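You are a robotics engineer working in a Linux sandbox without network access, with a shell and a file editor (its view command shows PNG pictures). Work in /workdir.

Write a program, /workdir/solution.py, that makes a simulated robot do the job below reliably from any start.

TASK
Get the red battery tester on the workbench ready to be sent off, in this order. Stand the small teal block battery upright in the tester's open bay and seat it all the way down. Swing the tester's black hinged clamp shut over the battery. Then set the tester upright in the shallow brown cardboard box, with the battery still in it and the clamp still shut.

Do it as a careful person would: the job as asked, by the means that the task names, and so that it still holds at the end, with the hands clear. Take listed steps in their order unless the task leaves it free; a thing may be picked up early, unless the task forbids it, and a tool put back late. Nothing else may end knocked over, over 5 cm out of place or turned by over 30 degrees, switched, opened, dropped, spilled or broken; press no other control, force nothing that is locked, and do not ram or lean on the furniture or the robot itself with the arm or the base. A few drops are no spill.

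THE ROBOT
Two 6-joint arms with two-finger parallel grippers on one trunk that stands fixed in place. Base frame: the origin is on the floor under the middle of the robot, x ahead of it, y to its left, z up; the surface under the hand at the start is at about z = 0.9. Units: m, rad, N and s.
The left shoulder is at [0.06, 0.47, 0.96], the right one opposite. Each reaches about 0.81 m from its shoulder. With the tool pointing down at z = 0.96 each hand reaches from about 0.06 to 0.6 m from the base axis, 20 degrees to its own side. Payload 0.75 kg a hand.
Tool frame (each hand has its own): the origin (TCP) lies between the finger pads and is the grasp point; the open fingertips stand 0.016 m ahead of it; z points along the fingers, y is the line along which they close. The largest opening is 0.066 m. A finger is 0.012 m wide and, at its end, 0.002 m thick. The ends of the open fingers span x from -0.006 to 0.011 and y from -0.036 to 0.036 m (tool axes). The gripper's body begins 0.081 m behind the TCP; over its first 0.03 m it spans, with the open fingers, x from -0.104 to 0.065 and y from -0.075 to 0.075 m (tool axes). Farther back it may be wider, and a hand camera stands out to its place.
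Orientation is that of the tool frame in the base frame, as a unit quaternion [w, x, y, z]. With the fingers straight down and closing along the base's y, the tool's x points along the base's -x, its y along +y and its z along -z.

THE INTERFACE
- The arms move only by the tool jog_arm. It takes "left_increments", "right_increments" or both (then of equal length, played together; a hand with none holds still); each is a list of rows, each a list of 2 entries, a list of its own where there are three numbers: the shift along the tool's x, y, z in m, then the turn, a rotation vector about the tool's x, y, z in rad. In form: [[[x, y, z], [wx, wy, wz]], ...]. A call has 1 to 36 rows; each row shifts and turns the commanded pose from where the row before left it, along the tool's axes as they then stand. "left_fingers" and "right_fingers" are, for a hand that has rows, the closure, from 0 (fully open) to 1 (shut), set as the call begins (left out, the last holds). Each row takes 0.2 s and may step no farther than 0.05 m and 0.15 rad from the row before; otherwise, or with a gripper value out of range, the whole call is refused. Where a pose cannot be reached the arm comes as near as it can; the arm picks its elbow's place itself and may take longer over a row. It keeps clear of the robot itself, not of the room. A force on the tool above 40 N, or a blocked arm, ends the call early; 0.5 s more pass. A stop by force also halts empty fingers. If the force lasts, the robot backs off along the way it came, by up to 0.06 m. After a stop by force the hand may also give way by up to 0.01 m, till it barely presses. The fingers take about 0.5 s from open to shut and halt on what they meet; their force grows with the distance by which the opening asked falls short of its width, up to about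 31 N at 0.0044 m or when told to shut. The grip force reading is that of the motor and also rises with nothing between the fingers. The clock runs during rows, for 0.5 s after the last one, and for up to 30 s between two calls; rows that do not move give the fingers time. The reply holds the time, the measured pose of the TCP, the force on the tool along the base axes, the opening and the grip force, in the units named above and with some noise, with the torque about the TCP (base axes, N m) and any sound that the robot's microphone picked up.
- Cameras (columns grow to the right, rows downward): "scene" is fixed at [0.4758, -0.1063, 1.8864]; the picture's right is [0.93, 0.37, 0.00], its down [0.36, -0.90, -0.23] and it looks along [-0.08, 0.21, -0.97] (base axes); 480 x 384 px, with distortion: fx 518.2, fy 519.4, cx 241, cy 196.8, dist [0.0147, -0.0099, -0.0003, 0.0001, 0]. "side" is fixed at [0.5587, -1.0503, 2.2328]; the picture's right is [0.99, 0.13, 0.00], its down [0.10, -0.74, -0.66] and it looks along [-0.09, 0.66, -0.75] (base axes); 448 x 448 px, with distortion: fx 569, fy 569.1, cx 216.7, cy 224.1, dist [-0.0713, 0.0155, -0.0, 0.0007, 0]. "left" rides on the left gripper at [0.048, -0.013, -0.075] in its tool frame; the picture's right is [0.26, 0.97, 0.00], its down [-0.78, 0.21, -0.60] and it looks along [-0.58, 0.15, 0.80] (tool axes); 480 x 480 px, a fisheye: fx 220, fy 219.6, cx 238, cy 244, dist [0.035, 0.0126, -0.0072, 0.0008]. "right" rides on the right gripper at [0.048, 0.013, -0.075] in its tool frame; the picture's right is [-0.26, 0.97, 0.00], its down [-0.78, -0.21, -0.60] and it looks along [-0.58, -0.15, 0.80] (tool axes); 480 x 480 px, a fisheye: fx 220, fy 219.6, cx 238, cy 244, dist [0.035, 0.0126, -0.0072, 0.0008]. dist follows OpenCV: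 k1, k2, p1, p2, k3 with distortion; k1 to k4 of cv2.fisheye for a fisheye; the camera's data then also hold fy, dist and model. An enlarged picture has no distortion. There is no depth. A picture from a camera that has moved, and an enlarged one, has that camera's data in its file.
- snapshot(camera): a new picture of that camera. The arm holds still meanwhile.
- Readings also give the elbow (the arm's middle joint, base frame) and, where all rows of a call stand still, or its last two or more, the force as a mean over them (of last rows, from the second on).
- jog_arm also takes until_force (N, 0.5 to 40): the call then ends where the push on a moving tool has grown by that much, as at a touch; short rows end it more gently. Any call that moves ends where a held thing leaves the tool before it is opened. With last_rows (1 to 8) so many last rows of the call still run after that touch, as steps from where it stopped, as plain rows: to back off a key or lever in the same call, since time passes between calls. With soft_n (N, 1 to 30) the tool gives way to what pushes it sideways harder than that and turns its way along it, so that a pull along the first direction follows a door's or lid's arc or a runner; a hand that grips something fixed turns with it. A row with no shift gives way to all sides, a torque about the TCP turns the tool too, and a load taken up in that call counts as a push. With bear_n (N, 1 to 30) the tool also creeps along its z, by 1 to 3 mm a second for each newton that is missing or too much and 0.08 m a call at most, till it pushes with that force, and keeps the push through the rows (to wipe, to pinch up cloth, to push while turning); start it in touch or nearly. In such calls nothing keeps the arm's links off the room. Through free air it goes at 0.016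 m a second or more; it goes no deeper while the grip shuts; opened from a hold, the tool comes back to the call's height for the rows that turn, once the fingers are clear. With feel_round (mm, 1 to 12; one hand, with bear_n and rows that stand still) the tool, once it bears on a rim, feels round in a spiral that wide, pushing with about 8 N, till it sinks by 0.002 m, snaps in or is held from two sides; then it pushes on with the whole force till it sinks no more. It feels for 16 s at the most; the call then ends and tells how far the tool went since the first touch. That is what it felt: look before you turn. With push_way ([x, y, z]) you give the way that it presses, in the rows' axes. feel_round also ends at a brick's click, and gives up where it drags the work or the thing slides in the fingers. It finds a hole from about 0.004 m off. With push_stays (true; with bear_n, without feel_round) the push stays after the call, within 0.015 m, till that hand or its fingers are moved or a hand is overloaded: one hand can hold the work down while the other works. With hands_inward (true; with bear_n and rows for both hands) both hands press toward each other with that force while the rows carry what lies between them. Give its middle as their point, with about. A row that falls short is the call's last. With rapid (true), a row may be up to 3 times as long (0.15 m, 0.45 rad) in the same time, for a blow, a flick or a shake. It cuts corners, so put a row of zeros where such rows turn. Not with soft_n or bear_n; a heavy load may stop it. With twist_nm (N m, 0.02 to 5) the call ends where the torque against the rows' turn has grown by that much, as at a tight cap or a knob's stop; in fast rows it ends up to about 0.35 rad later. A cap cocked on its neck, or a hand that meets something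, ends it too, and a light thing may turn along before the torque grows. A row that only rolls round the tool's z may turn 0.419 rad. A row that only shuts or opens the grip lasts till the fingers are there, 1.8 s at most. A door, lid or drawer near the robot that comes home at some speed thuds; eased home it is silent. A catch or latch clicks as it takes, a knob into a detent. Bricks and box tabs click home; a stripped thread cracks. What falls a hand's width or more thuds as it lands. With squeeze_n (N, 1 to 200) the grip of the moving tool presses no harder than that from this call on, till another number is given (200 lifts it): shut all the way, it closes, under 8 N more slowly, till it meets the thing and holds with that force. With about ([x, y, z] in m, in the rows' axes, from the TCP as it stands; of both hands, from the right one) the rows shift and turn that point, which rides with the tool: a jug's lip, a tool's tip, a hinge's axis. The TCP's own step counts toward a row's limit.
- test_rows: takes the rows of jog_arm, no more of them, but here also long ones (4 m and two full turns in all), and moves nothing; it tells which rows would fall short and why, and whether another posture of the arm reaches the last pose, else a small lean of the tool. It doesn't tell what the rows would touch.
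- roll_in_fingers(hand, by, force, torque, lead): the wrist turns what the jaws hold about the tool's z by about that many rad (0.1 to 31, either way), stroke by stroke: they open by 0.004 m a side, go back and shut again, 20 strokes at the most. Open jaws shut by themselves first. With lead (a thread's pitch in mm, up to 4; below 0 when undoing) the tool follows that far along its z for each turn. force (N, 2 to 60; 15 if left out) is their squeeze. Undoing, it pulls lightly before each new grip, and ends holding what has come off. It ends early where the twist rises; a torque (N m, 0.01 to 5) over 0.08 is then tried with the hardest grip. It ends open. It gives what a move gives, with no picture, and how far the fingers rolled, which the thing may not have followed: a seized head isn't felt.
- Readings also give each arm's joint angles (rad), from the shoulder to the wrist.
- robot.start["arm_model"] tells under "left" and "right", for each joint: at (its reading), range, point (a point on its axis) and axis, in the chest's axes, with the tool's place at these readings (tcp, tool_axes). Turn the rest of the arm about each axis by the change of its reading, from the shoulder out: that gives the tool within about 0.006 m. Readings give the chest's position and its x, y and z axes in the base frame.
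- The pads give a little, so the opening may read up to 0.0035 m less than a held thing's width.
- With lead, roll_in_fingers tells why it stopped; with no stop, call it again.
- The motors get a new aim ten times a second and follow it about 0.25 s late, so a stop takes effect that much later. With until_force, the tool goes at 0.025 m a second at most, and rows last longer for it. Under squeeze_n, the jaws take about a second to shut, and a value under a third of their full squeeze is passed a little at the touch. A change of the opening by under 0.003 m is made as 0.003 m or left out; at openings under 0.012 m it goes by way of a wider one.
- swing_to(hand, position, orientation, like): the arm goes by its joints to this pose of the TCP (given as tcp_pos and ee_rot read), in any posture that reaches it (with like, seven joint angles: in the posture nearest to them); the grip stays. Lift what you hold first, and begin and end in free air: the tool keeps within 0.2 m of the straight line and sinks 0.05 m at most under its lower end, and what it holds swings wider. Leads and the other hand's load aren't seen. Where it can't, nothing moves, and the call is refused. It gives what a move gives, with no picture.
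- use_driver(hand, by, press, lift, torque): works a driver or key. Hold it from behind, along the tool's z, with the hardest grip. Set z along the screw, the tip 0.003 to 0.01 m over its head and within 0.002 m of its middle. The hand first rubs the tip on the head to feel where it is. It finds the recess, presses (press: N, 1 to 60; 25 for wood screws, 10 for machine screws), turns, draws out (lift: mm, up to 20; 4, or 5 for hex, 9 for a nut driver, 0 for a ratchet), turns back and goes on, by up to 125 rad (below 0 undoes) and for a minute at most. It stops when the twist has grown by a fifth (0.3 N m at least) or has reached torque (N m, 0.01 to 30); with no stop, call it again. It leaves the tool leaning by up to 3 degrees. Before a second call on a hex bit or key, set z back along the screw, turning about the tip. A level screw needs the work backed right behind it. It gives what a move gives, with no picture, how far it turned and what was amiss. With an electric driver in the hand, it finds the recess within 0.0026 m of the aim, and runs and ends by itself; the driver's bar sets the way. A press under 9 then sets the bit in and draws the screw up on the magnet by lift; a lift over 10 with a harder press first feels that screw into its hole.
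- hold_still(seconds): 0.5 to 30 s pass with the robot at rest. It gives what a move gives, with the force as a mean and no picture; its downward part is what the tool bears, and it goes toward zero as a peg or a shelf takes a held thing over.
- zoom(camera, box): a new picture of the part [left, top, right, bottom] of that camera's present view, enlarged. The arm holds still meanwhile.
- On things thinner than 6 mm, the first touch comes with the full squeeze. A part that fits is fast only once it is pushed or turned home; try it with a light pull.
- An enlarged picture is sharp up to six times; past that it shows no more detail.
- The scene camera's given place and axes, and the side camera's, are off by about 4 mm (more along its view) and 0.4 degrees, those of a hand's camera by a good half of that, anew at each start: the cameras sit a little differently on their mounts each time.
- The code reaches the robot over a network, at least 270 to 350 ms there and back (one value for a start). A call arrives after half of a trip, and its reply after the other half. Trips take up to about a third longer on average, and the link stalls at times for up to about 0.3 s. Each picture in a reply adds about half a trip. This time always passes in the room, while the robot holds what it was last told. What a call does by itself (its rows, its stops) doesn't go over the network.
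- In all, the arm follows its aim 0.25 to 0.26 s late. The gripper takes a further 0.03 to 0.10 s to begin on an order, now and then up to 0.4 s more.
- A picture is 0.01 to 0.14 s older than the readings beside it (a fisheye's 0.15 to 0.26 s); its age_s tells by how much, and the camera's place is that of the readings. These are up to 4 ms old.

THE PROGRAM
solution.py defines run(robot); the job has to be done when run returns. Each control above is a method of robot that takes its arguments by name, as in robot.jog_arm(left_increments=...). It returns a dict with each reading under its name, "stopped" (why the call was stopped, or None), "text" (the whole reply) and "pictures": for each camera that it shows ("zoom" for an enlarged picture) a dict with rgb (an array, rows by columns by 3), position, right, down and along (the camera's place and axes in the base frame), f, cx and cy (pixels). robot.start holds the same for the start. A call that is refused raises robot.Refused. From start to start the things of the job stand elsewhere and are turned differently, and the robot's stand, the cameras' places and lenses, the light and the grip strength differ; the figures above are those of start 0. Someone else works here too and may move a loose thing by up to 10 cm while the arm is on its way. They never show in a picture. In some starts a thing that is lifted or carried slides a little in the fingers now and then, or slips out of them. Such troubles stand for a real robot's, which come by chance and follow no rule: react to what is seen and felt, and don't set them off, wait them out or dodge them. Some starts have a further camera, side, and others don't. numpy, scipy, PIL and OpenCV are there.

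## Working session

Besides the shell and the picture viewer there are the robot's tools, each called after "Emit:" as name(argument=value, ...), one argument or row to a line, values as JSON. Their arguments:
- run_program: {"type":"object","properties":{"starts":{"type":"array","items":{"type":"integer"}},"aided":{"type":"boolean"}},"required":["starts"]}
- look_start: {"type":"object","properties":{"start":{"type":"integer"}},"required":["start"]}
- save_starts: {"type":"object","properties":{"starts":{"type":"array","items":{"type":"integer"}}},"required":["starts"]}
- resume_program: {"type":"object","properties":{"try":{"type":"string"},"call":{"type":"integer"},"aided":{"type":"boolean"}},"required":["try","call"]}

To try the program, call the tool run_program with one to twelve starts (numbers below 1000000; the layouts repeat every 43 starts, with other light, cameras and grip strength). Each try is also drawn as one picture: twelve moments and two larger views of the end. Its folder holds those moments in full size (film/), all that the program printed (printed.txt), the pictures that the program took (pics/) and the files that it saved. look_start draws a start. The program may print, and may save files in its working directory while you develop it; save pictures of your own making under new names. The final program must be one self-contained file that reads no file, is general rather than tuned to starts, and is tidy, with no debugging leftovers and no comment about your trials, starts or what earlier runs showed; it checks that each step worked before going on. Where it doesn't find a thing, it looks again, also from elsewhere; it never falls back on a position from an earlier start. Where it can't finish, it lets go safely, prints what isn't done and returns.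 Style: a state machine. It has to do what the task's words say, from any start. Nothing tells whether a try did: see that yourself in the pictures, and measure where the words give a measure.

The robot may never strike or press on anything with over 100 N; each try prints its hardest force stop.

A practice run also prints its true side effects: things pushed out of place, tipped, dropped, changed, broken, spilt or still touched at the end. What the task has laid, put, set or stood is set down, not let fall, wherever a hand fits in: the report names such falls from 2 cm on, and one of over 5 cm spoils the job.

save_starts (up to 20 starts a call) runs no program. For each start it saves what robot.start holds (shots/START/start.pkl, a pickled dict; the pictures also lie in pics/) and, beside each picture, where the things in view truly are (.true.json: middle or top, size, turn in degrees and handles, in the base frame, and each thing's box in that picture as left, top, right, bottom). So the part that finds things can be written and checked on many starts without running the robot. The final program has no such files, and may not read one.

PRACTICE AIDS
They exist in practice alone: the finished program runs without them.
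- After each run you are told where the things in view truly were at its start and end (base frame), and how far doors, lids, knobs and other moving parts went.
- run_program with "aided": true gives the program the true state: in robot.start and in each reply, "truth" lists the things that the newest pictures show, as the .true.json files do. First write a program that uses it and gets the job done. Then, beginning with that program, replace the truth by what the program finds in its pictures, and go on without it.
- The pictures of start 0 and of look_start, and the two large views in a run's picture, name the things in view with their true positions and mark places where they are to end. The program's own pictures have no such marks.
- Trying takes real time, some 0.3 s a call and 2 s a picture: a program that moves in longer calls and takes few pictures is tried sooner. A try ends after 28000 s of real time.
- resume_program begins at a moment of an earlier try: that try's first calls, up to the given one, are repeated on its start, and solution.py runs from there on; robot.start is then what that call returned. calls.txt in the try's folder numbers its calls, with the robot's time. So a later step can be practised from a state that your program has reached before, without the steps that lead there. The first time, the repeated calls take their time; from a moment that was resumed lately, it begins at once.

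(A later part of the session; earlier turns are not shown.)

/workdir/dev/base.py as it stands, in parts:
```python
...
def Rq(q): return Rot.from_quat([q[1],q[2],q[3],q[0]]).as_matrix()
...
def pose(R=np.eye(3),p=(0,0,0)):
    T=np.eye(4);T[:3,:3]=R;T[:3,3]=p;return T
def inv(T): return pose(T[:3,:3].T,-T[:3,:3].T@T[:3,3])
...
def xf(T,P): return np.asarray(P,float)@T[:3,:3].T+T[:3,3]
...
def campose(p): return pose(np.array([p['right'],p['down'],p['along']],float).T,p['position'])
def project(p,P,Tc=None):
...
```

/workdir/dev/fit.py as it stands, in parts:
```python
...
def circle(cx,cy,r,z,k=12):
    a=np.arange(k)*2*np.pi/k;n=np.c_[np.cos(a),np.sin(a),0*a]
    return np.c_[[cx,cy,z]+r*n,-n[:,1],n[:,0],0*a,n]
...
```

View /workdir/pics/a.png

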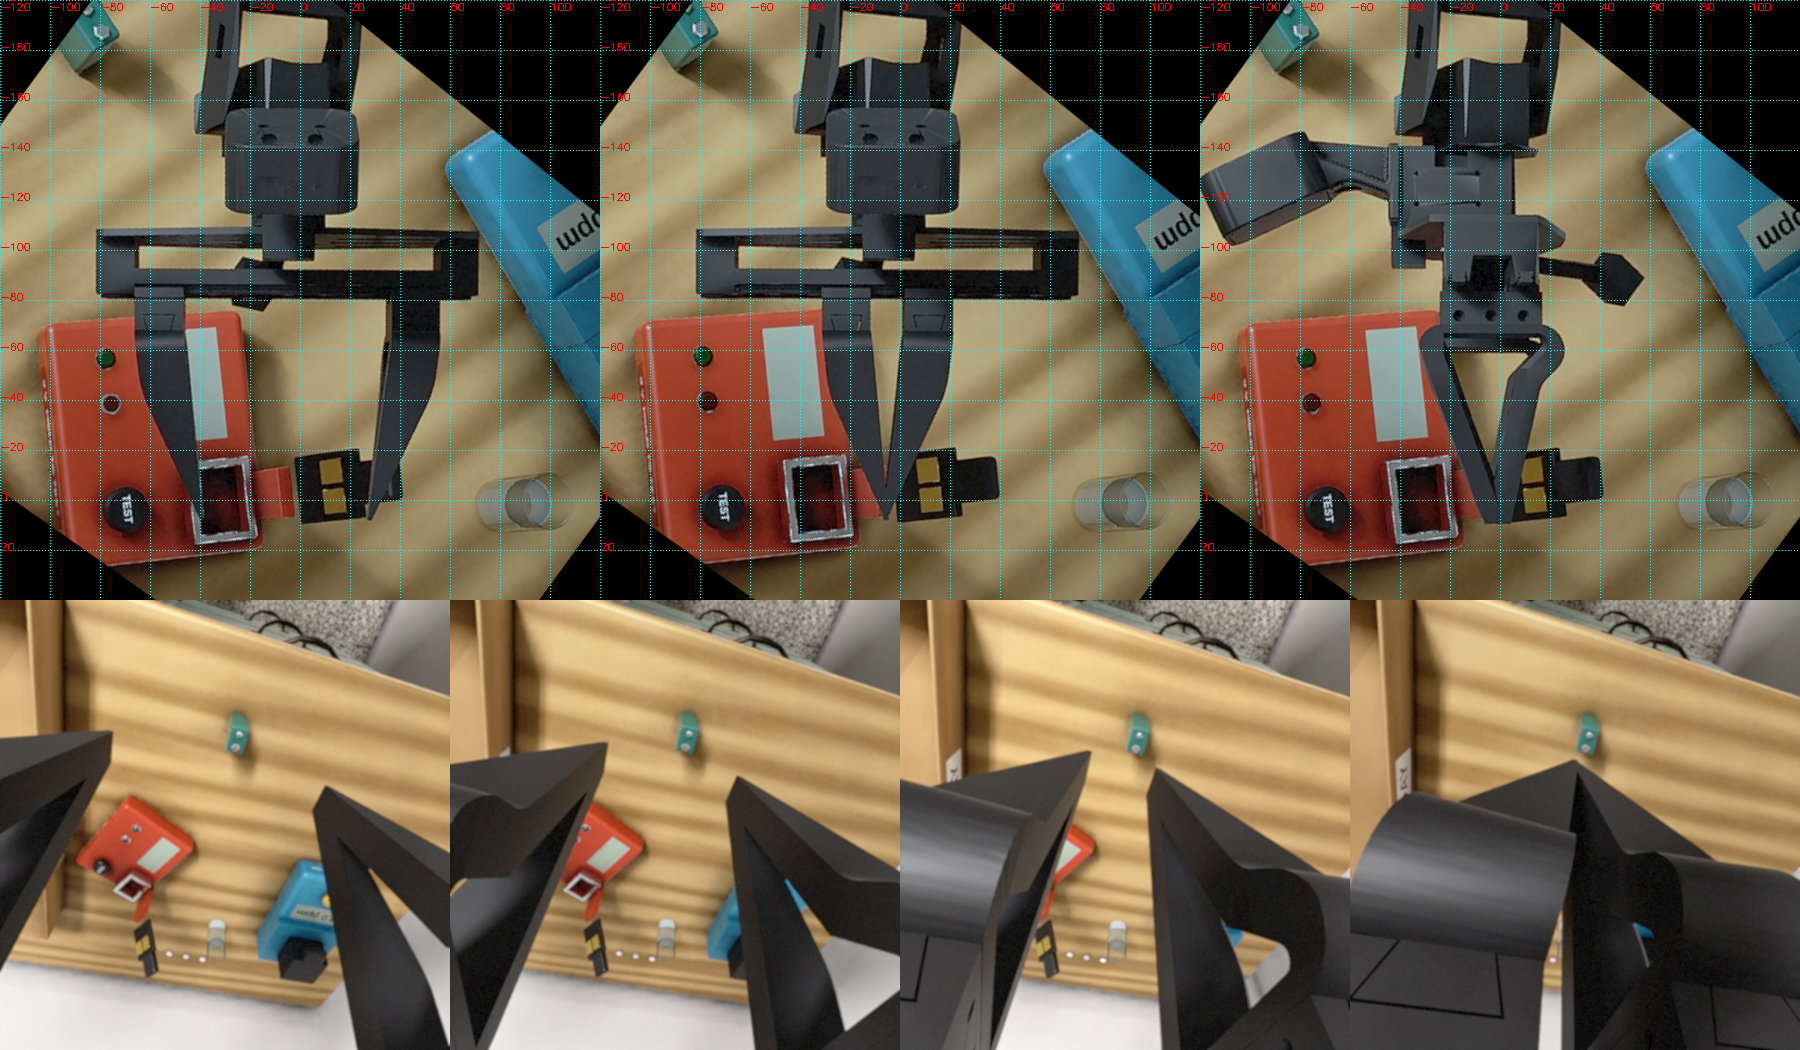

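```bash
cd /workdir; cat > dev/v3.py <<'E'
from fit import *
from scipy.optimize import least_squares
L=[r for r in pickle.load(open('runs/006_start0/log.pkl','rb')) if r['tag']=='fz']
obs={'L+':([(111,132),(156,143),(190,152)],-1),'L-':([(110,165),(154,172)],-1),'R+':([(325,186),(287,176),(257,169)],1),'R-':([(314,211),(277,201),(248,197)],1)}
def res(x):
    out=[]
    for k,(o,s) in obs.items():
        for r,u in zip(L,o):
            M=pose(Rq(r['arm']['left_ee_rot']),r['arm']['left_tcp_pos'])
            P=[x[0] if '+' in k else x[1],x[2]+s*(r['arm']['left_opening']/2+x[4]),x[3]]
            out+=list(project(r['pictures']['zoom'],xf(M,P))-np.array(u)*480/450)
    return out
r=least_squares(res,[.006,-.006,0,.01,0]);print(r.x*1e3,np.round(r.fun,1))
import json
for s in range(43):
    st=pickle.load(open(f'shots/{s}/start.pkl','rb'));M=pose(Rq(st['left_ee_rot']),st['left_tcp_pos']);p=st['pictures']['left']
    if s<12: print(s,(inv(M)@campose(p))[:3,3],(inv(M)@campose(p))[:3,2],p['f'],p['rgb'].shape,p.get('model'),[ (c,q['rgb'].shape[:2],round(q['f'])) for c,q in st['pictures'].items() if c in('scene','side')],st['left_opening'],st['arm_model']['left']['point'][1],st['chest position'])
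E
python3 dev/v3.py; python3 -c "
from PIL import Image
im=Image.new('RGB',(320*6,320*4))
for i in range(24): im.paste(Image.open(f'shots/{i+1}/pics/000_left.png').resize((320,320)),(320*(i%6),320*(i//6)))
im.save('pics/a.png')"
```

```text
[ 7.28   -2.5579 -1.2993 20.6148  0.5739] [ 1.   1.1  0.6  0.8  0.4 -0.1 -0.3 -1.4 -2.2  1.2  1.  -0.2  0.6 -0.1  0.4 -0.7 -0.9 -0.  -0.4  1.  -0.3 -1.8]
0 [ 0.0485 -0.0138 -0.0744] [-0.5762  0.1546  0.8025] 220.0 (480, 480, 3) fisheye [('scene', (384, 480), 518), ('side', (448, 448), 569)] 0.066 [0.06, 0.47, 0.0] [-0.0001, 0.0001, 0.96]
1 [ 0.0467 -0.0137 -0.0746] [-0.5748  0.1541  0.8036] 220.0 (480, 480, 3) fisheye [('scene', (384, 480), 471), ('side', (448, 448), 538)] 0.0659 [0.06, 0.47, 0.0] [0.0, -0.0001, 0.9601]
2 [ 0.0463 -0.0133 -0.0743] [-0.5772  0.1538  0.802 ] 220.0 (480, 480, 3) fisheye [('scene', (384, 480), 518), ('side', (448, 448), 569)] 0.066 [0.06, 0.47, 0.0] [-0.0, -0.0002, 0.96]
3 [ 0.0455 -0.0131 -0.0744] [-0.5765  0.1534  0.8026] 220.0 (480, 480, 3) fisheye [('scene', (384, 480), 483), ('side', (448, 448), 513)] 0.066 [0.06, 0.47, 0.0] [-0.0, -0.0001, 0.9598]
4 [ 0.0478 -0.0111 -0.0747] [-0.5764  0.1528  0.8027] 220.0 (480, 480, 3) fisheye [('scene', (384, 480), 518), ('side', (448, 448), 569)] 0.066 [0.06, 0.47, 0.0] [-0.0001, 0.0001, 0.9601]
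5 [ 0.0459 -0.0133 -0.0745] [-0.5759  0.1528  0.8031] 220.0 (480, 480, 3) fisheye [('scene', (384, 480), 518), ('side', (448, 448), 391)] 0.066 [0.06, 0.47, 0.0] [-0.0001, 0.0002, 0.9599]
6 [ 0.0463 -0.0119 -0.0744] [-0.577   0.154   0.8021] 220.0 (480, 480, 3) fisheye [('scene', (384, 480), 398), ('side', (448, 448), 569)] 0.066 [0.06, 0.47, 0.0] [-0.0, 0.0002, 0.9598]
7 [ 0.0489 -0.0132 -0.0746] [-0.5776  0.1519  0.8021] 220.0 (480, 480, 3) fisheye [('scene', (384, 480), 518), ('side', (448, 448), 492)] 0.066 [0.06, 0.47, 0.0] [0.0, -0.0, 0.96]
8 [ 0.0461 -0.0127 -0.0741] [-0.5781  0.1521  0.8016] 220.0 (480, 480, 3) fisheye [('scene', (384, 480), 391), ('side', (448, 448), 569)] 0.0659 [0.06, 0.47, 0.0] [-0.0, 0.0, 0.9601]
9 [ 0.0485 -0.0142 -0.0744] [-0.5773  0.153   0.802 ] 220.0 (480, 480, 3) fisheye [('scene', (384, 480), 461), ('side', (448, 448), 569)] 0.0659 [0.06, 0.47, 0.0] [0.0002, -0.0001, 0.9601]
10 [ 0.0481 -0.0136 -0.0747] [-0.5779  0.154   0.8014] 220.0 (480, 480, 3) fisheye [('scene', (384, 480), 367), ('side', (448, 448), 442)] 0.066 [0.06, 0.47, 0.0] [-0.0001, -0.0001, 0.96]
11 [ 0.0475 -0.0117 -0.0746] [-0.5758  0.1532  0.8032] 220.0 (480, 480, 3) fisheye [('scene', (384, 480), 405), ('side', (448, 448), 491)] 0.066 [0.06, 0.47, 0.0] [-0.0, 0.0001, 0.9599]
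```

View /workdir/pics/a.png

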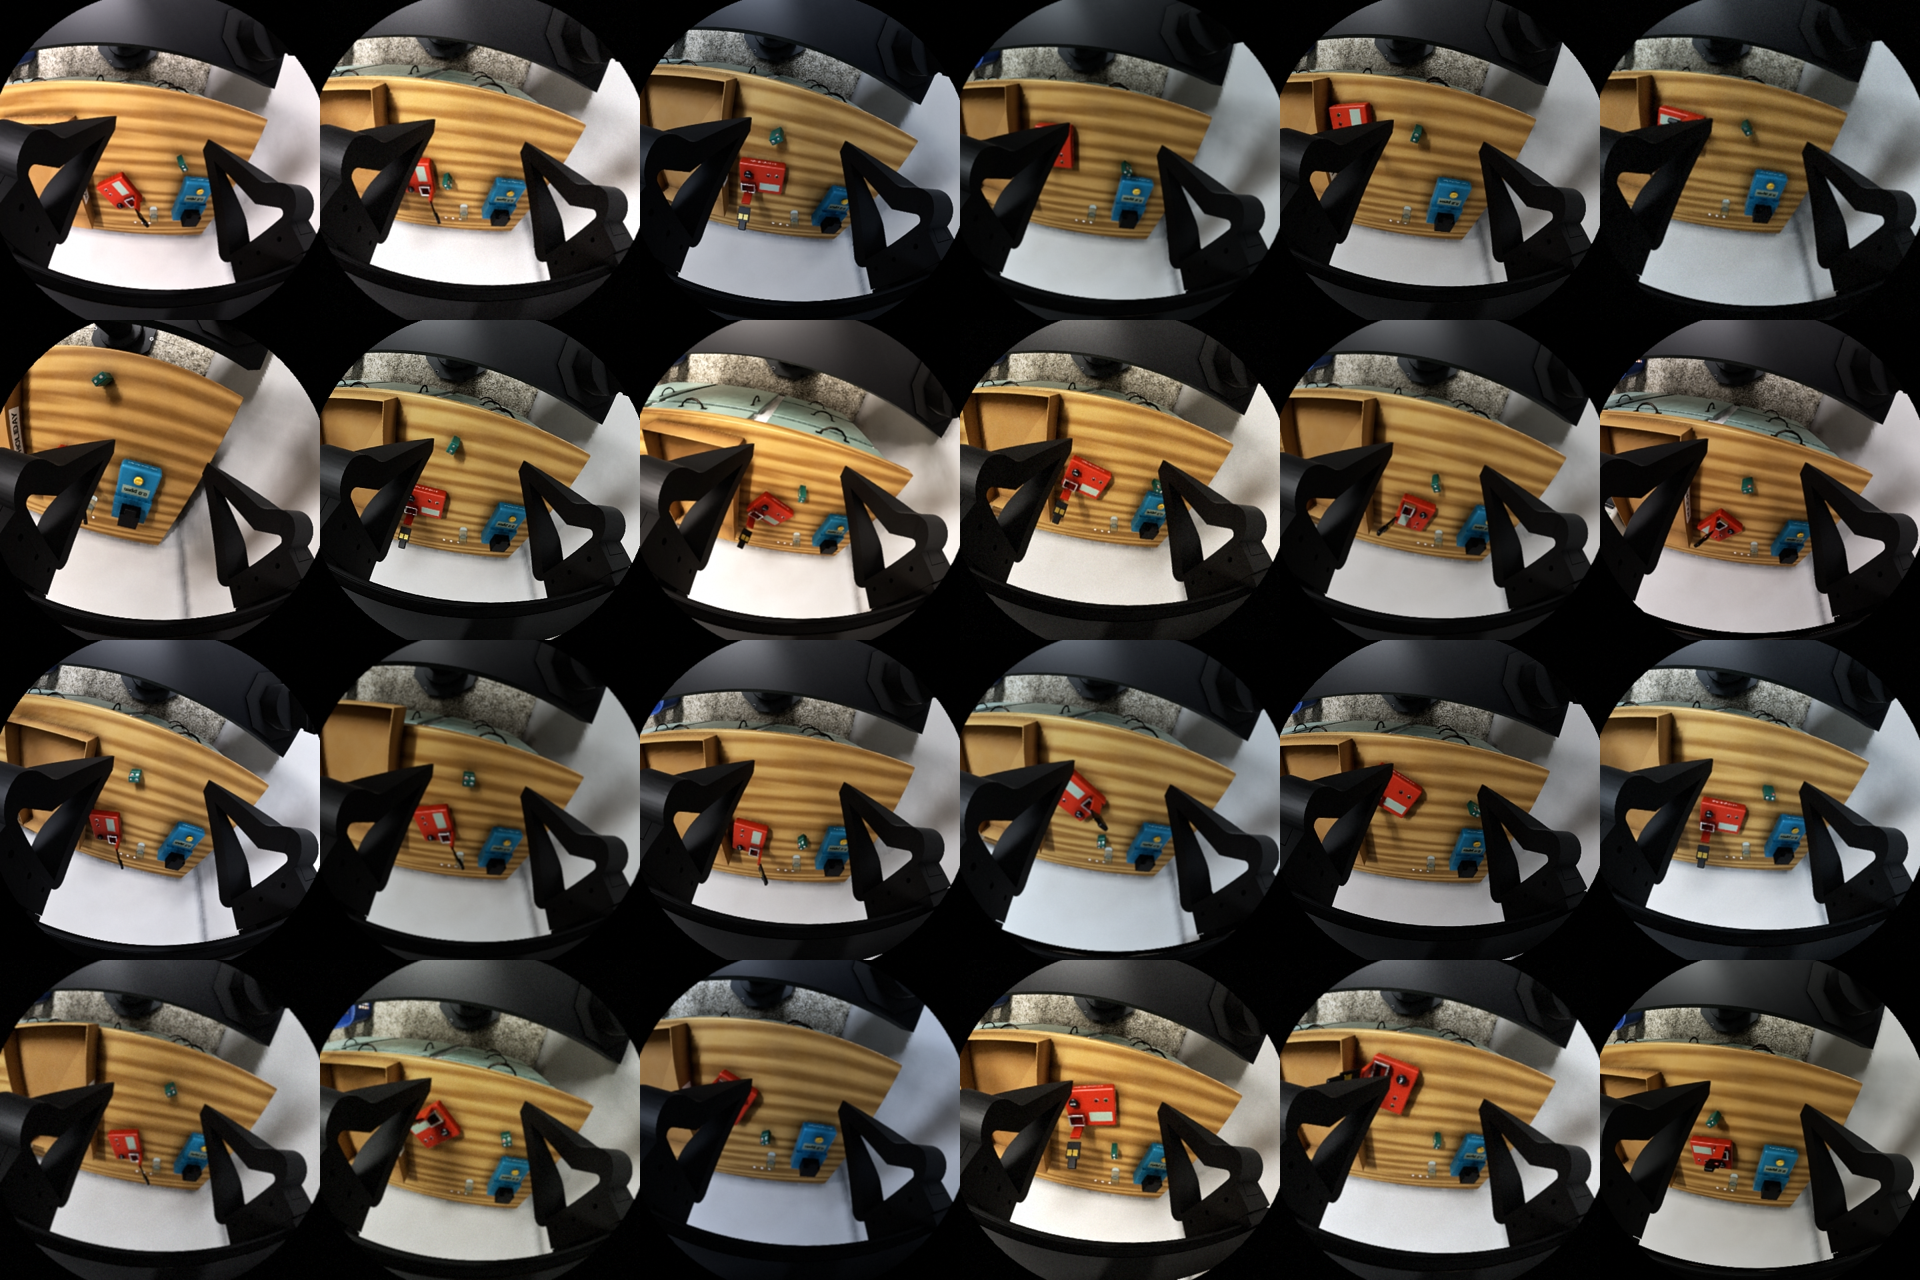

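```bash
cd /workdir; mkdir -p src; cat > src/a_geom.py <<'E'
import itertools

import cv2
import numpy as np
from scipy.ndimage import map_coordinates
from scipy.spatial.transform import Rotation

MM = 1e-3
DEG = np.pi / 180
EYE = np.eye(3)
UP = EYE[2]
BENCH = 0.9


# ---------------------------------------------------------------- geometry

def rot(vector):
    return Rotation.from_rotvec(vector).as_matrix()


def rot_vector(matrix):
    return Rotation.from_matrix(matrix).as_rotvec()


def rot_z(angle):
    return rot(UP * angle)


def pose(matrix=EYE, point=(0, 0, 0)):
    out = np.eye(4)
    out[:3, :3], out[:3, 3] = matrix, point
    return out


def flat_pose(x, y, yaw, z=BENCH):
    return pose(rot_z(yaw), (x, y, z))


def inverse(T):
    return pose(T[:3, :3].T, -T[:3, :3].T @ T[:3, 3])


def apply(T, points):
    return np.asarray(points, float) @ T[:3, :3].T + T[:3, 3]


def shifted(T, vector):
    return pose(T[:3, :3], T[:3, 3] + vector)


def yaw_of(T):
    return np.arctan2(T[1, 0], T[0, 0])


def lean_of(T):
    return np.arccos(np.clip(T[2, 2], -1, 1))


def wrap(angle, period=2 * np.pi):
    return (angle + period / 2) % period - period / 2


def unit(vectors):
    return vectors / (np.linalg.norm(vectors, axis=-1, keepdims=True) + 1e-12)


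def gap_between(A, B):
    """Distance and angle between two poses."""
    return np.linalg.norm(A[:3, 3] - B[:3, 3]), np.linalg.norm(rot_vector(A[:3, :3].T @ B[:3, :3]))


def block(x0, x1, y0, y1, z0, z1):
    """A cuboid, given in millimetres, as its lowest and highest corner."""
    return np.array([[x0, y0, z0], [x1, y1, z1]]) * MM


def corners(cuboid):
    return np.array(list(itertools.product(*cuboid.T)))


def grown(cuboid, margin):
    return cuboid + np.array([[-margin], [margin]])


def tool_axes(heading, tilt):
    """Fingers down, leaning by tilt towards heading; the hand camera looks that way too."""
    return rot_z(heading) @ rot([0, -tilt, 0]) @ np.diag([-1.0, 1.0, -1.0])


# ---------------------------------------------------------------- shapes
# Tester frame: origin under the middle of the case, y towards the clamp's post.

CASE = block(-60, 60, -50, 50, 0, 30)
COLLAR = block(13.8, 54.2, 8.9, 41.1, 30, 43.8)
BAY = block(18, 50, 13, 37, 30, 43.8)
POST = block(22, 46, 43.1, 49.6, 28, 79.5)
DISPLAY = block(-51.8, 3.6, 8.9, 35.3, 30, 30.6)
BUTTON = block(25, 43, -31, -13, 30, 42)
SEAT = np.array([34, 25, 30]) * MM
HINGE = np.array([34, 53, 85]) * MM
CLAMP_OPEN = 115 * DEG
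CLAMP_PLATE = block(-16, 16, -42, 0, -3, 3)
CLAMP_TAB = block(-9, 9, -63, -42, -4, 4)
BATTERY = block(-13, 13, -8.5, 8.5, 0, 45)
FINGER_SECTIONS = np.array([[16, -3, 9, 0, 2], [-9, -10, 16, 1, 12], [-34, -19, 22, 2, 23],
                            [-54, -25, 32, 3, 26], [-75, -19, 22, 4, 26]]) * MM


def clamp_frame(angle):
    return pose(rot([-angle, 0, 0]), HINGE)


def finger_slices(opening):
    """The corners of the fingers' cross-sections in the tool frame: finger, section, corner."""
    return np.array([[[[x, side * (opening / 2 + y), z] for x in (x0, x1) for y in (y0, y1)]
                      for z, x0, x1, y0, y1 in FINGER_SECTIONS] for side in (-1, 1)])

E
cat > src/b_pic.py <<'E'

# ---------------------------------------------------------------- pictures

class Picture:
    """One picture with its lens; place is the camera's pose in the base frame as far as it is known."""

    def __init__(self, data):
        self.rgb = np.asarray(data["rgb"]).astype(np.float32)
        self.focus = np.array([data["f"], data.get("fy", data["f"])], float)
        self.centre = np.array([data["cx"], data["cy"]], float)
        self.fisheye = data.get("model") == "fisheye"
        self.dist = np.array(data.get("dist", np.zeros(5)), float)
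        axes = np.array([data["right"], data["down"], data["along"]], float).T
        self.place = pose(Rotation.from_matrix(axes).as_matrix(), data["position"])
        self.size = np.array(self.rgb.shape[1::-1])
        self.smooth = cv2.GaussianBlur(self.rgb, (0, 0), 0.8)
        self.clear = np.ones(self.rgb.shape[:2], np.uint8)
        self.on_hand = False

    def project(self, points):
        """Pixels of points given in the camera's frame."""
        k = self.dist
        if self.fisheye:
            radius = np.linalg.norm(points[..., :2], axis=-1, keepdims=True) + 1e-12
            angle = np.minimum(np.arctan2(radius, points[..., 2:]), 1.6)
            plane = points[..., :2] / radius * angle * np.polyval([*k[3::-1], 1], angle ** 2)
        else:
            plane = points[..., :2] / np.maximum(points[..., 2:], 1e-3)
            square = np.minimum((plane ** 2).sum(-1, keepdims=True), 1.5)
            plane = plane * (1 + k[0] * square + k[1] * square ** 2)
        return plane * self.focus + self.centre

    def pixels(self, points):
        """Pixels of points given in the base frame."""
        return self.project(apply(inverse(self.place), points))

    def sample(self, image, pixels, outside=0.0):
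        return map_coordinates(image, [pixels[..., 1], pixels[..., 0]], order=1, cval=outside)

    def cover(self, points, margin=0):
        """Marks the convex hull of these points of the camera's frame as hiding what is behind."""
        hull = cv2.convexHull(np.clip(self.project(points), -5000, 5000).astype(np.int32))
        cv2.fillConvexPoly(self.clear, hull, 0)
        if margin:
            cv2.polylines(self.clear, [hull], True, 0, 2 * margin)

    def cover_fingers(self, mount, opening):
        self.on_hand = True
        for finger in apply(inverse(mount), finger_slices(opening)):
            for near, far in zip(finger[:-1], finger[1:]):
                self.cover(np.vstack([near, far]), int(0.02 * self.focus[0]))

    def top_view(self, image, middle, half, cell, z):
        """The image laid on the level plane at height z; rows follow y and columns x."""
        steps = np.arange(-round(half / cell), round(half / cell) + 1) * cell
        x, y = np.meshgrid(middle[0] + steps, middle[1] + steps)
        where = self.pixels(np.stack([x, y, np.full_like(x, z)], -1)).astype(np.float32)
        return cv2.remap(image.astype(np.float32), where[..., 0], where[..., 1], cv2.INTER_LINEAR), x, y

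    def hue_map(self):
        hsv = cv2.cvtColor(self.smooth / 255, cv2.COLOR_RGB2HSV)
        return hsv[..., 0], hsv[..., 1], hsv[..., 2] * 255

    def red(self):
        hue, saturation, value = self.hue_map()
        return (abs(wrap(hue, 360)) < 14) & (saturation > 0.55) & (value > 25)

    def teal(self):
        hue, saturation, value = self.hue_map()
        return (hue > 125) & (hue < 188) & (saturation > 0.3) & (value > 20)

    def blue(self):
        hue, saturation, value = self.hue_map()
        return (hue >= 188) & (hue < 220) & (saturation > 0.55) & (value > 30)

    def channels(self):
        """Pictures in which the case, the display, the bay's rim and the battery stand out."""
        r, g, b = np.moveaxis(self.smooth, -1, 0)
        return [r - 1.5 * g, g - 0.3 * r, b, (g + b) / 2 - 0.9 * r]


RED, PALE, SILVER, TEAL = range(4)


# ---------------------------------------------------------------- fitting shapes to edges
# An edge sample is a row: point, direction of the edge, outward direction, channel.

def edge_samples(start, along, length, outward, channel, spacing):
    count = max(2, int(length / spacing))
    points = start + np.outer((np.arange(count) + 0.5) / count * length, along)
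    return np.c_[points, np.tile(np.r_[along, outward, channel], (count, 1))]


def outline(cuboid, radius, eye, channel, spacing=3 * MM):
    """The outline of a cuboid with rounded edges as seen from eye."""
    low, high = grown(cuboid, -radius)
    rows = [np.zeros((0, 10))]
    for a, side_b, side_c, turn in itertools.product(range(3), (-1, 1), (-1, 1), (-1, 1)):
        b, c = (a + 1) % 3, (a + 2) % 3
        start = np.where(EYE[b] * side_b + EYE[c] * side_c > 0, high, low)
        ray = (start - eye) * (1 - EYE[a])
        ratio = min(1.0, radius / (np.linalg.norm(ray) + 1e-9))
        normal = turn * np.cross(EYE[a], unit(ray)) * np.sqrt(1 - ratio ** 2) - unit(ray) * ratio
        if normal[b] * side_b > 0.02 and normal[c] * side_c > 0.02:
            rows.append(edge_samples(start + normal * radius, EYE[a], high[a] - low[a], normal, channel, spacing))
    return np.vstack(rows)


def top_edges(cuboid, channel, way=1, spacing=2 * MM):
    rows = []
    for a, side in itertools.product((0, 1), (0, 1)):
        start = cuboid[1].copy()
        start[a], start[1 - a] = cuboid[0, a] + MM, cuboid[side, 1 - a]
        length = cuboid[1, a] - cuboid[0, a] - 2 * MM
        rows.append(edge_samples(start, EYE[a], length, EYE[1 - a] * (2 * side - 1) * way, channel, spacing))
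    return np.vstack(rows)


def crosses(points, rays, cuboids):
    """Which of the segments from points to points + rays pass through one of the cuboids."""
    hit = np.zeros(len(points), bool)
    rays = np.where(abs(rays) < 1e-9, 1e-9, rays)
    for low, high in cuboids:
        a, b = (low - points) / rays, (high - points) / rays
        enter, leave = np.minimum(a, b).max(1), np.maximum(a, b).min(1)
        hit |= (leave > np.maximum(enter, 2 * MM / np.linalg.norm(rays, axis=1))) & (enter < 1)
    return hit


def unhidden(edges, eye, in_front, behind=()):
    points = edges[:, :3]
    return edges[~crosses(points, eye - points, in_front) & ~crosses(points, points - eye, behind)]


def tester_edges(eye, loaded=False):
    """The tester's edges seen from eye; loaded tells that the battery stands in the bay."""
    tall = [POST] + [grown(BATTERY + SEAT, 3 * MM)] * loaded
    collar = grown(COLLAR, -0.4 * MM)
    return np.vstack([
        unhidden(outline(CASE, 5 * MM, eye, RED), eye, tall[1:], tall + [COLLAR, BUTTON]),
        unhidden(outline(POST, 0.5 * MM, eye, RED), eye, tall[1:], [grown(CASE, MM), COLLAR]),
        unhidden(top_edges(DISPLAY, PALE), eye, tall + [collar]),
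        unhidden(top_edges(COLLAR, SILVER), eye, tall),
        unhidden(top_edges(BAY, SILVER, -1), eye, tall)])


def match_edges(picture, channels, seen, edges, reach):
    """Looks across each visible edge for the step in its channel: edges, pixels, normals, strengths."""
    at = picture.project(apply(seen, edges[:, :3]))
    keep = picture.sample(picture.clear, at) > 0.5
    edges, at = edges[keep], at[keep]
    along = unit(picture.project(apply(seen, edges[:, :3] + 1e-4 * edges[:, 3:6])) - at)
    outward = picture.project(apply(seen, edges[:, :3] + 1e-4 * edges[:, 6:9])) - at
    normal = np.c_[-along[:, 1], along[:, 0]]
    normal *= np.sign((normal * outward).sum(1))[:, None]
    offsets = np.arange(-reach - 1, reach + 1.01, 0.5)
    grid = (at[:, None, None] + normal[:, None, None] * offsets[:, None, None]
            + along[:, None, None] * np.array([[-1.5], [0], [1.5]]))
    profile = np.zeros(grid.shape[:2])
    for index, channel in enumerate(channels):
        own = edges[:, 9] == index
        profile[own] = picture.sample(channel, grid[own], np.nan).mean(2)
    offsets = offsets[1:-1]
    drop = np.nan_to_num(profile[:, :-2] - profile[:, 2:])
    best = np.argmax(drop * np.exp(-0.5 * (offsets / reach) ** 2), 1)
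    strength = drop[np.arange(len(edges)), best]
    weight = np.clip(drop - 0.6 * strength[:, None], 0, None) * (abs(offsets - offsets[best, None]) <= 2.5)
    found = (weight * offsets).sum(1) / (weight.sum(1) + 1e-9)
    return edges, at + normal * found[:, None], normal, strength


class Fit:
    """A shape's pose in the camera's frame, with the number and share of its visible edges that agree."""

    def __init__(self, picture, start, edges_from, spread, reaches=(12, 8, 5, 3, 3), pivot=np.zeros(3)):
        channels = picture.channels()
        self.picture, self.share, self.count = picture, 0.0, 0
        self.seen = start
        state = np.zeros(6)

        def moved(x):
            return start @ pose(rot(x[3:]), x[:3] + pivot - rot(x[3:]) @ pivot)

        for reach in reaches:
            edges = edges_from(inverse(self.seen)[:3, 3])
            edges, found, normal, strength = match_edges(picture, channels, self.seen, edges, reach)
            usable = strength > 2.5
            if usable.sum() < 12:
                self.share, self.count = 0.0, 0
                return

            def miss(x):
                return ((picture.project(apply(moved(x), edges[:, :3])) - found) * normal).sum(1)

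            for _ in range(4):
                residual = miss(state)
                slope = np.array([miss(state + d) - residual for d in np.eye(6) * 1e-5]).T / 1e-5
                weight = usable / (1 + (residual / (reach / 5)) ** 2) / max(4.0, reach)
                normal_matrix = slope.T @ (slope * weight[:, None]) + np.diag(spread ** -2.0)
                state = state - np.linalg.solve(normal_matrix, slope.T @ (weight * residual) + state / spread ** 2)
            self.seen = moved(state)
            agree = usable & (abs(miss(state)) < 1.3)
            self.share, self.count = agree.mean(), agree.sum()
            self.doubt = np.sqrt(np.diag(np.linalg.inv(normal_matrix)))

    @property
    def pose(self):
        return self.picture.place @ self.seen


def spread_for(picture):
    """How far a thing that stands on the bench may seem to be off a first guess in this picture."""
    if picture.on_hand:
        return np.array([20 * MM, 20 * MM, 15 * MM, 5 * DEG, 5 * DEG, 10 * DEG])
    return np.array([20 * MM, 20 * MM, 2 * MM, 0.5 * DEG, 0.5 * DEG, 10 * DEG])


def blobs(mask, x, y, cell):
    """Area and middle of each patch of a mask over a top view, largest first."""
    count, labels = cv2.connectedComponents(mask.astype(np.uint8))
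    found = [((labels == i).sum() * cell ** 2, np.array([x[labels == i].mean(), y[labels == i].mean()]))
             for i in range(1, count)]
    return sorted(found, key=lambda item: -item[0])


def match_silhouette(picture, mask, middle, parts, level, yaws, half, cell):
    """Slides the shape's parts, each painted with its value, over the top view; gives the best poses."""
    evidence = np.where(mask, 1.0, -1.0) * picture.clear
    view, x, y = picture.top_view(evidence, middle, 1.6 * half, cell, BENCH + level)
    eye = picture.place[:3, 3] - [*middle, BENCH]
    size, found = round(half / cell), []
    for yaw, scale in itertools.product(yaws, (0.92, 1.0, 1.08) if picture.on_hand else (1.0,)):
        canvas = np.zeros((2 * size + 1, 2 * size + 1), np.float32)
        for points, value in parts:
            points = points @ rot_z(yaw).T
            flat = eye[:2] + (points[:, :2] - eye[:2]) * (eye[2] - level) / np.maximum(eye[2] - points[:, 2:], 0.02)
            hull = cv2.convexHull(np.round((flat * scale / cell + size) * 16).astype(np.int32))
            cv2.fillConvexPoly(canvas, hull, value, shift=4)
        score = cv2.matchTemplate(view, canvas, cv2.TM_CCORR)
        row, column = np.add(np.unravel_index(score.argmax(), score.shape), size)
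        spot = np.array([x[row, column], y[row, column], BENCH + level])
        spot = picture.place[:3, 3] + (spot - picture.place[:3, 3]) / scale
        found.append((score.max() / abs(canvas).sum(), flat_pose(*spot[:2], yaw, spot[2] - level)))
    return [T for _, T in sorted(found, key=lambda item: -item[0])]


def fit_tester(picture, guess, loaded=False, reaches=(12, 8, 5, 3, 3)):
    return Fit(picture, inverse(picture.place) @ guess, lambda eye: tester_edges(eye, loaded),
               spread_for(picture), reaches)


def red_patch(picture):
    """The middle of the largest red patch on the bench, or None."""
    view, x, y = picture.top_view(picture.red(), (0.55, 0.1), 0.5, 3 * MM, BENCH + CASE[1, 2])
    mask = cv2.morphologyEx((view > 0.5).astype(np.uint8), cv2.MORPH_CLOSE, np.ones((5, 5)))
    found = blobs(mask * (x > 0.2) * (x < 0.9), x, y, 3 * MM)
    return found[0][1] if found and found[0][0] > 15e-4 else None


def search_tester(picture, loaded=False):
    """Finds the tester anywhere on the bench in this picture; gives its best fit, or None."""
    middle = red_patch(picture)
    if middle is None:
        return None
    ring = corners(CASE + [[-0.012, -0.012, 0], [0.012, 0.012, 0]])
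    parts = [(ring, -0.5), (corners(CASE), 0.5), (corners(DISPLAY), -1.5), (corners(BUTTON), -1.5),
             (corners(COLLAR)[1::2], -0.7), (corners(POST), 0.7)]
    guesses = match_silhouette(picture, picture.red(), middle, parts, CASE[1, 2],
                               np.arange(0, 360, 6) * DEG, 0.12, 2 * MM)
    scale = picture.focus[0] / np.linalg.norm(guesses[0][:3, 3] - picture.place[:3, 3]) * MM
    reaches = np.clip(np.array([9, 7, 5, 3, 2, 1, 1]) * scale, 3, 25)
    other = next(T for T in guesses if abs(wrap(yaw_of(T) - yaw_of(guesses[0]))) > 30 * DEG)
    fits = [fit_tester(picture, T, loaded, reaches) for T in guesses[:2] + [other]]
    return max(fits, key=lambda fit: fit.share)

E
cat > dev/common.py <<'E'
import sys,pickle,glob,json,time,os
for _f in sorted(glob.glob('/workdir/src/[a-d]_*.py')): exec(compile(open(_f).read(),_f,'exec'))
from PIL import Image
np.set_printoptions(precision=4,suppress=True,linewidth=170)
def meas(r,side='left'):
    q=r[side+'_ee_rot'];return pose(Rotation.from_quat([*q[1:],q[0]]).as_matrix(),r[side+'_tcp_pos'])
def truth(r): return {t['name']+('_top' if 'top' in t else ''):t for t in r['truth']}
def shot(s):
    T={}
    for f in glob.glob(f'/workdir/shots/{s}/pics/*.true.json'):
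        for t in json.load(open(f))['things']: T[t['name']+('_top' if 'top' in t else '')]=t
    return pickle.load(open(f'/workdir/shots/{s}/start.pkl','rb')),T
def tpose(t): return flat_pose(*(t.get('centre') or t['top'])[:2],t['yaw']*DEG)
def handpic(data,r,side='left'):
    p=Picture(data);p.cover_fingers(inverse(meas(r,side))@p.place,r[side+'_opening']);return p
def overlay(pic,pts=(),sc=1,mask=True,text=''):
    im=pic.rgb.copy()
    if mask: im[pic.clear==0]=im[pic.clear==0]*.7+[0,0,70]
    im=cv2.resize(np.clip(im,0,255).astype(np.uint8),None,fx=sc,fy=sc,interpolation=cv2.INTER_CUBIC)
    for P in pts:
        for u in pic.project(P):
            if np.all(abs(u)<5000): cv2.circle(im,tuple(np.round((u+.5)*sc-.5).astype(int).tolist()),1,(255,255,0),-1)
    cv2.putText(im,text,(3,14),0,.5,(255,255,255));return im
def grid(ims,cols,out='/workdir/pics/a.png',size=None):
    if size: ims=[cv2.resize(i,(size,int(size*i.shape[0]/i.shape[1])),interpolation=cv2.INTER_AREA) for i in ims]
    w=max(i.shape[1] for i in ims);h=max(i.shape[0] for i in ims);M=Image.new('RGB',(w*cols,h*((len(ims)+cols-1)//cols)))
    for k,i in enumerate(ims): M.paste(Image.fromarray(i),(w*(k%cols),h*(k//cols)))
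    M.save(out)
E
cat > dev/t1.py <<'E'
from common import *
for f in sorted(glob.glob('runs/005*/log.pkl')):
    for r in pickle.load(open(f,'rb')):
        if r['tag'] not in('leftzoom',):continue
        t=truth(r).get('battery tester') or t;TT=tpose(t)
        pic=handpic(r['pictures']['zoom'],r['arm']);t0=time.time();F=search_tester(pic)
        C=TT@inverse(F.seen);N=pic.place;M=meas(r['arm']);Mt=C@inverse(N)@M
        print(r['tag'],f'{time.time()-t0:.1f}s {F.share:.2f} {F.count} tcp dp',np.round((Mt[:3,3]-M[:3,3])*1e3,1),'rot base',np.round(rot_vector(Mt[:3,:3]@M[:3,:3].T)/DEG,1),'tool',np.round(rot_vector(M[:3,:3].T@Mt[:3,:3])/DEG,1),r['arm']['left_joint angles'])
E=[]
for s in range(43):
    st,T=shot(s);TT=tpose(T['battery tester']);o=f'{s}'
    for c in('scene','side','left'):
        pic=Picture(st['pictures'][c]) if c!='left' else handpic(st['pictures'][c],st)
        F=search_tester(pic)
        if F is None: o+=f' | {c} none';continue
        e=(F.pose[:3,3]-TT[:3,3])*1e3;a=wrap(yaw_of(F.pose)-yaw_of(TT))/DEG;E.append([*e,a])
        if abs(a)>7 or np.linalg.norm(e)>(40 if c=='left' else 20) or F.share<.6: o+=f' | {c} {F.share:.2f} {F.count} {np.round(e)} {a:.0f}'
    if '|' in o: print(o)
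E
python3 dev/t1.py
```

```text
leftzoom 0.4s 0.94 349 tcp dp [-1.1 -2.6  8.5] rot base [-0.5 -0.6  0.9] tool [ 0.1 -0.8 -0.9] [0.581, 0.325, 0.0, 0.946, 0.005, 1.878, 0.005]
leftzoom 0.4s 0.94 351 tcp dp [-1.9 -0.9  7.1] rot base [-0.9 -0.7  1. ] tool [ 0.1 -1.1 -1.1] [0.578, 0.323, 0.0, 1.087, 0.007, 1.527, -0.005]
leftzoom 0.4s 0.93 274 tcp dp [-1.1 -0.9  6.8] rot base [-1.  -0.9  1.1] tool [-0.8 -1.  -1.1] [0.579, 0.325, 0.0, 1.107, 0.002, 1.508, -0.798]
leftzoom 0.4s 0.96 280 tcp dp [-2.5 -1.9  7.1] rot base [-0.8 -0.6  1.1] tool [ 0.8 -0.6 -1.2] [0.579, 0.325, 0.0, 1.107, 0.005, 1.513, 0.794]
leftzoom 0.4s 0.87 307 tcp dp [-3.2  0.4  7.6] rot base [-0.9 -0.7  1.3] tool [-0.1 -1.1 -1.3] [0.578, 0.113, 0.0, 1.642, 0.005, 1.014, -0.003]
leftzoom 0.4s 0.93 348 tcp dp [-3.   0.3  7.3] rot base [-1.  -0.8  1.2] tool [-0.2 -1.2 -1.3] [0.576, 0.183, 0.0, 1.379, 0.009, 1.086, -0.007]
leftzoom 0.3s 0.93 342 tcp dp [-1.3 -2.5  8.2] rot base [-0.6 -0.6  1. ] tool [ 0.1 -0.8 -1. ] [0.576, 0.314, 0.0, 0.97, 0.005, 1.854, -0.005]
leftzoom 0.4s 0.92 347 tcp dp [-0.5  0.8  1.6] rot base [1.8 1.  3.3] tool [-1.   1.8 -3.3] [0.56, 0.124, 0.0, 1.241, 0.003, 1.778, 0.002]
leftzoom 0.3s 0.82 299 tcp dp [0.4 2.3 0.8] rot base [1.1 1.3 2.9] tool [-0.8  1.7 -2.8] [0.557, 0.145, 0.0, 1.353, 0.003, 1.435, 0.0]
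leftzoom 0.4s 0.93 318 tcp dp [-0.3  0.7 -1. ] rot base [0.8 1.1 2.8] tool [ 0.5  1.4 -2.8] [0.553, 0.145, 0.0, 1.358, 0.007, 1.433, -0.801]
leftzoom 0.3s 1.00 180 tcp dp [-0.6  6.1 -0.5] rot base [0.6 1.2 2.6] tool [-1.2  0.6 -2.6] [0.553, 0.148, 0.0, 1.356, 0.007, 1.436, 0.792]
leftzoom 0.4s 0.55 200 tcp dp [-15.1  11.6  19.9] rot base [1.6 4.1 2.6] tool [-0.2  4.3 -2.7] [0.559, -0.04, 0.0, 1.829, 0.002, 0.974, 0.0]
leftzoom 0.4s 0.87 327 tcp dp [ 1.   1.1 -0.8] rot base [0.4 1.7 2.7] tool [-0.8  1.7 -2.7] [0.555, 0.016, 0.0, 1.599, 0.005, 1.026, -0.005]
leftzoom 0.4s 0.91 343 tcp dp [0.1 1.1 1.7] rot base [1.7 1.1 3.2] tool [-0.9  1.8 -3.2] [0.553, 0.122, 0.0, 1.244, 0.005, 1.77, -0.005]
1 | side 0.31 87 [-5. 84.  0.] -173
2 | side 0.32 89 [ 35. 136.   0.] -159
4 | side 0.41 153 [  9. 120.   0.] -106 | left 0.55 55 [113. -15. -34.] 91
5 | left 0.25 72 [-41. -38. -16.] 103
6 | side 0.31 105 [ 28. 135.   0.] 175 | left 0.35 102 [-65. -33. -19.] 14
7 | left none
8 | side 0.39 138 [18. 92.  0.] 163
12 | side 0.41 149 [-13.  92.  -1.] -40
13 | side 0.37 136 [ 1. 44. -1.] -14 | left 0.83 249 [  8. -30. -16.] -9
14 | side 0.29 108 [ -2. 121.   1.] -9
15 | side 0.45 169 [ -2. 103.   0.] 103
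16 | side 0.43 127 [32. 62.  0.] 123
18 | side 0.75 267 [ 7. 21. -0.] 0
19 | side 0.38 107 [-0. 85. -0.] -148
20 | side 0.30 108 [-38. 137.   0.] -29
21 | left 0.21 65 [ -9.  64. -16.] -158
24 | side 0.48 163 [-13.  81.   0.] 4
25 | side 0.30 113 [-24. 124.   0.] -58
26 | left 0.31 102 [ 31.  55. -36.] -127
27 | left 0.18 50 [-23. -73. -27.] -46
28 | side 0.43 149 [-13.  52.  -1.] -43
29 | side 0.31 90 [-11.  65.  -0.] -82 | left 0.25 82 [-20.  42.  20.] 3
30 | left 0.27 81 [13. 63. 41.] -82
31 | side 0.40 132 [-39. 101.   0.] -111
32 | side 0.40 148 [ 35. 130.   0.] 89
37 | side 0.40 111 [-31.  80.   0.] 74
40 | side 0.40 138 [-11.  55.  -1.] -2
41 | side 0.26 91 [-38. 115.   0.] -60 | left 0.21 71 [ 62.  44. -40.] 178
42 | left none
```

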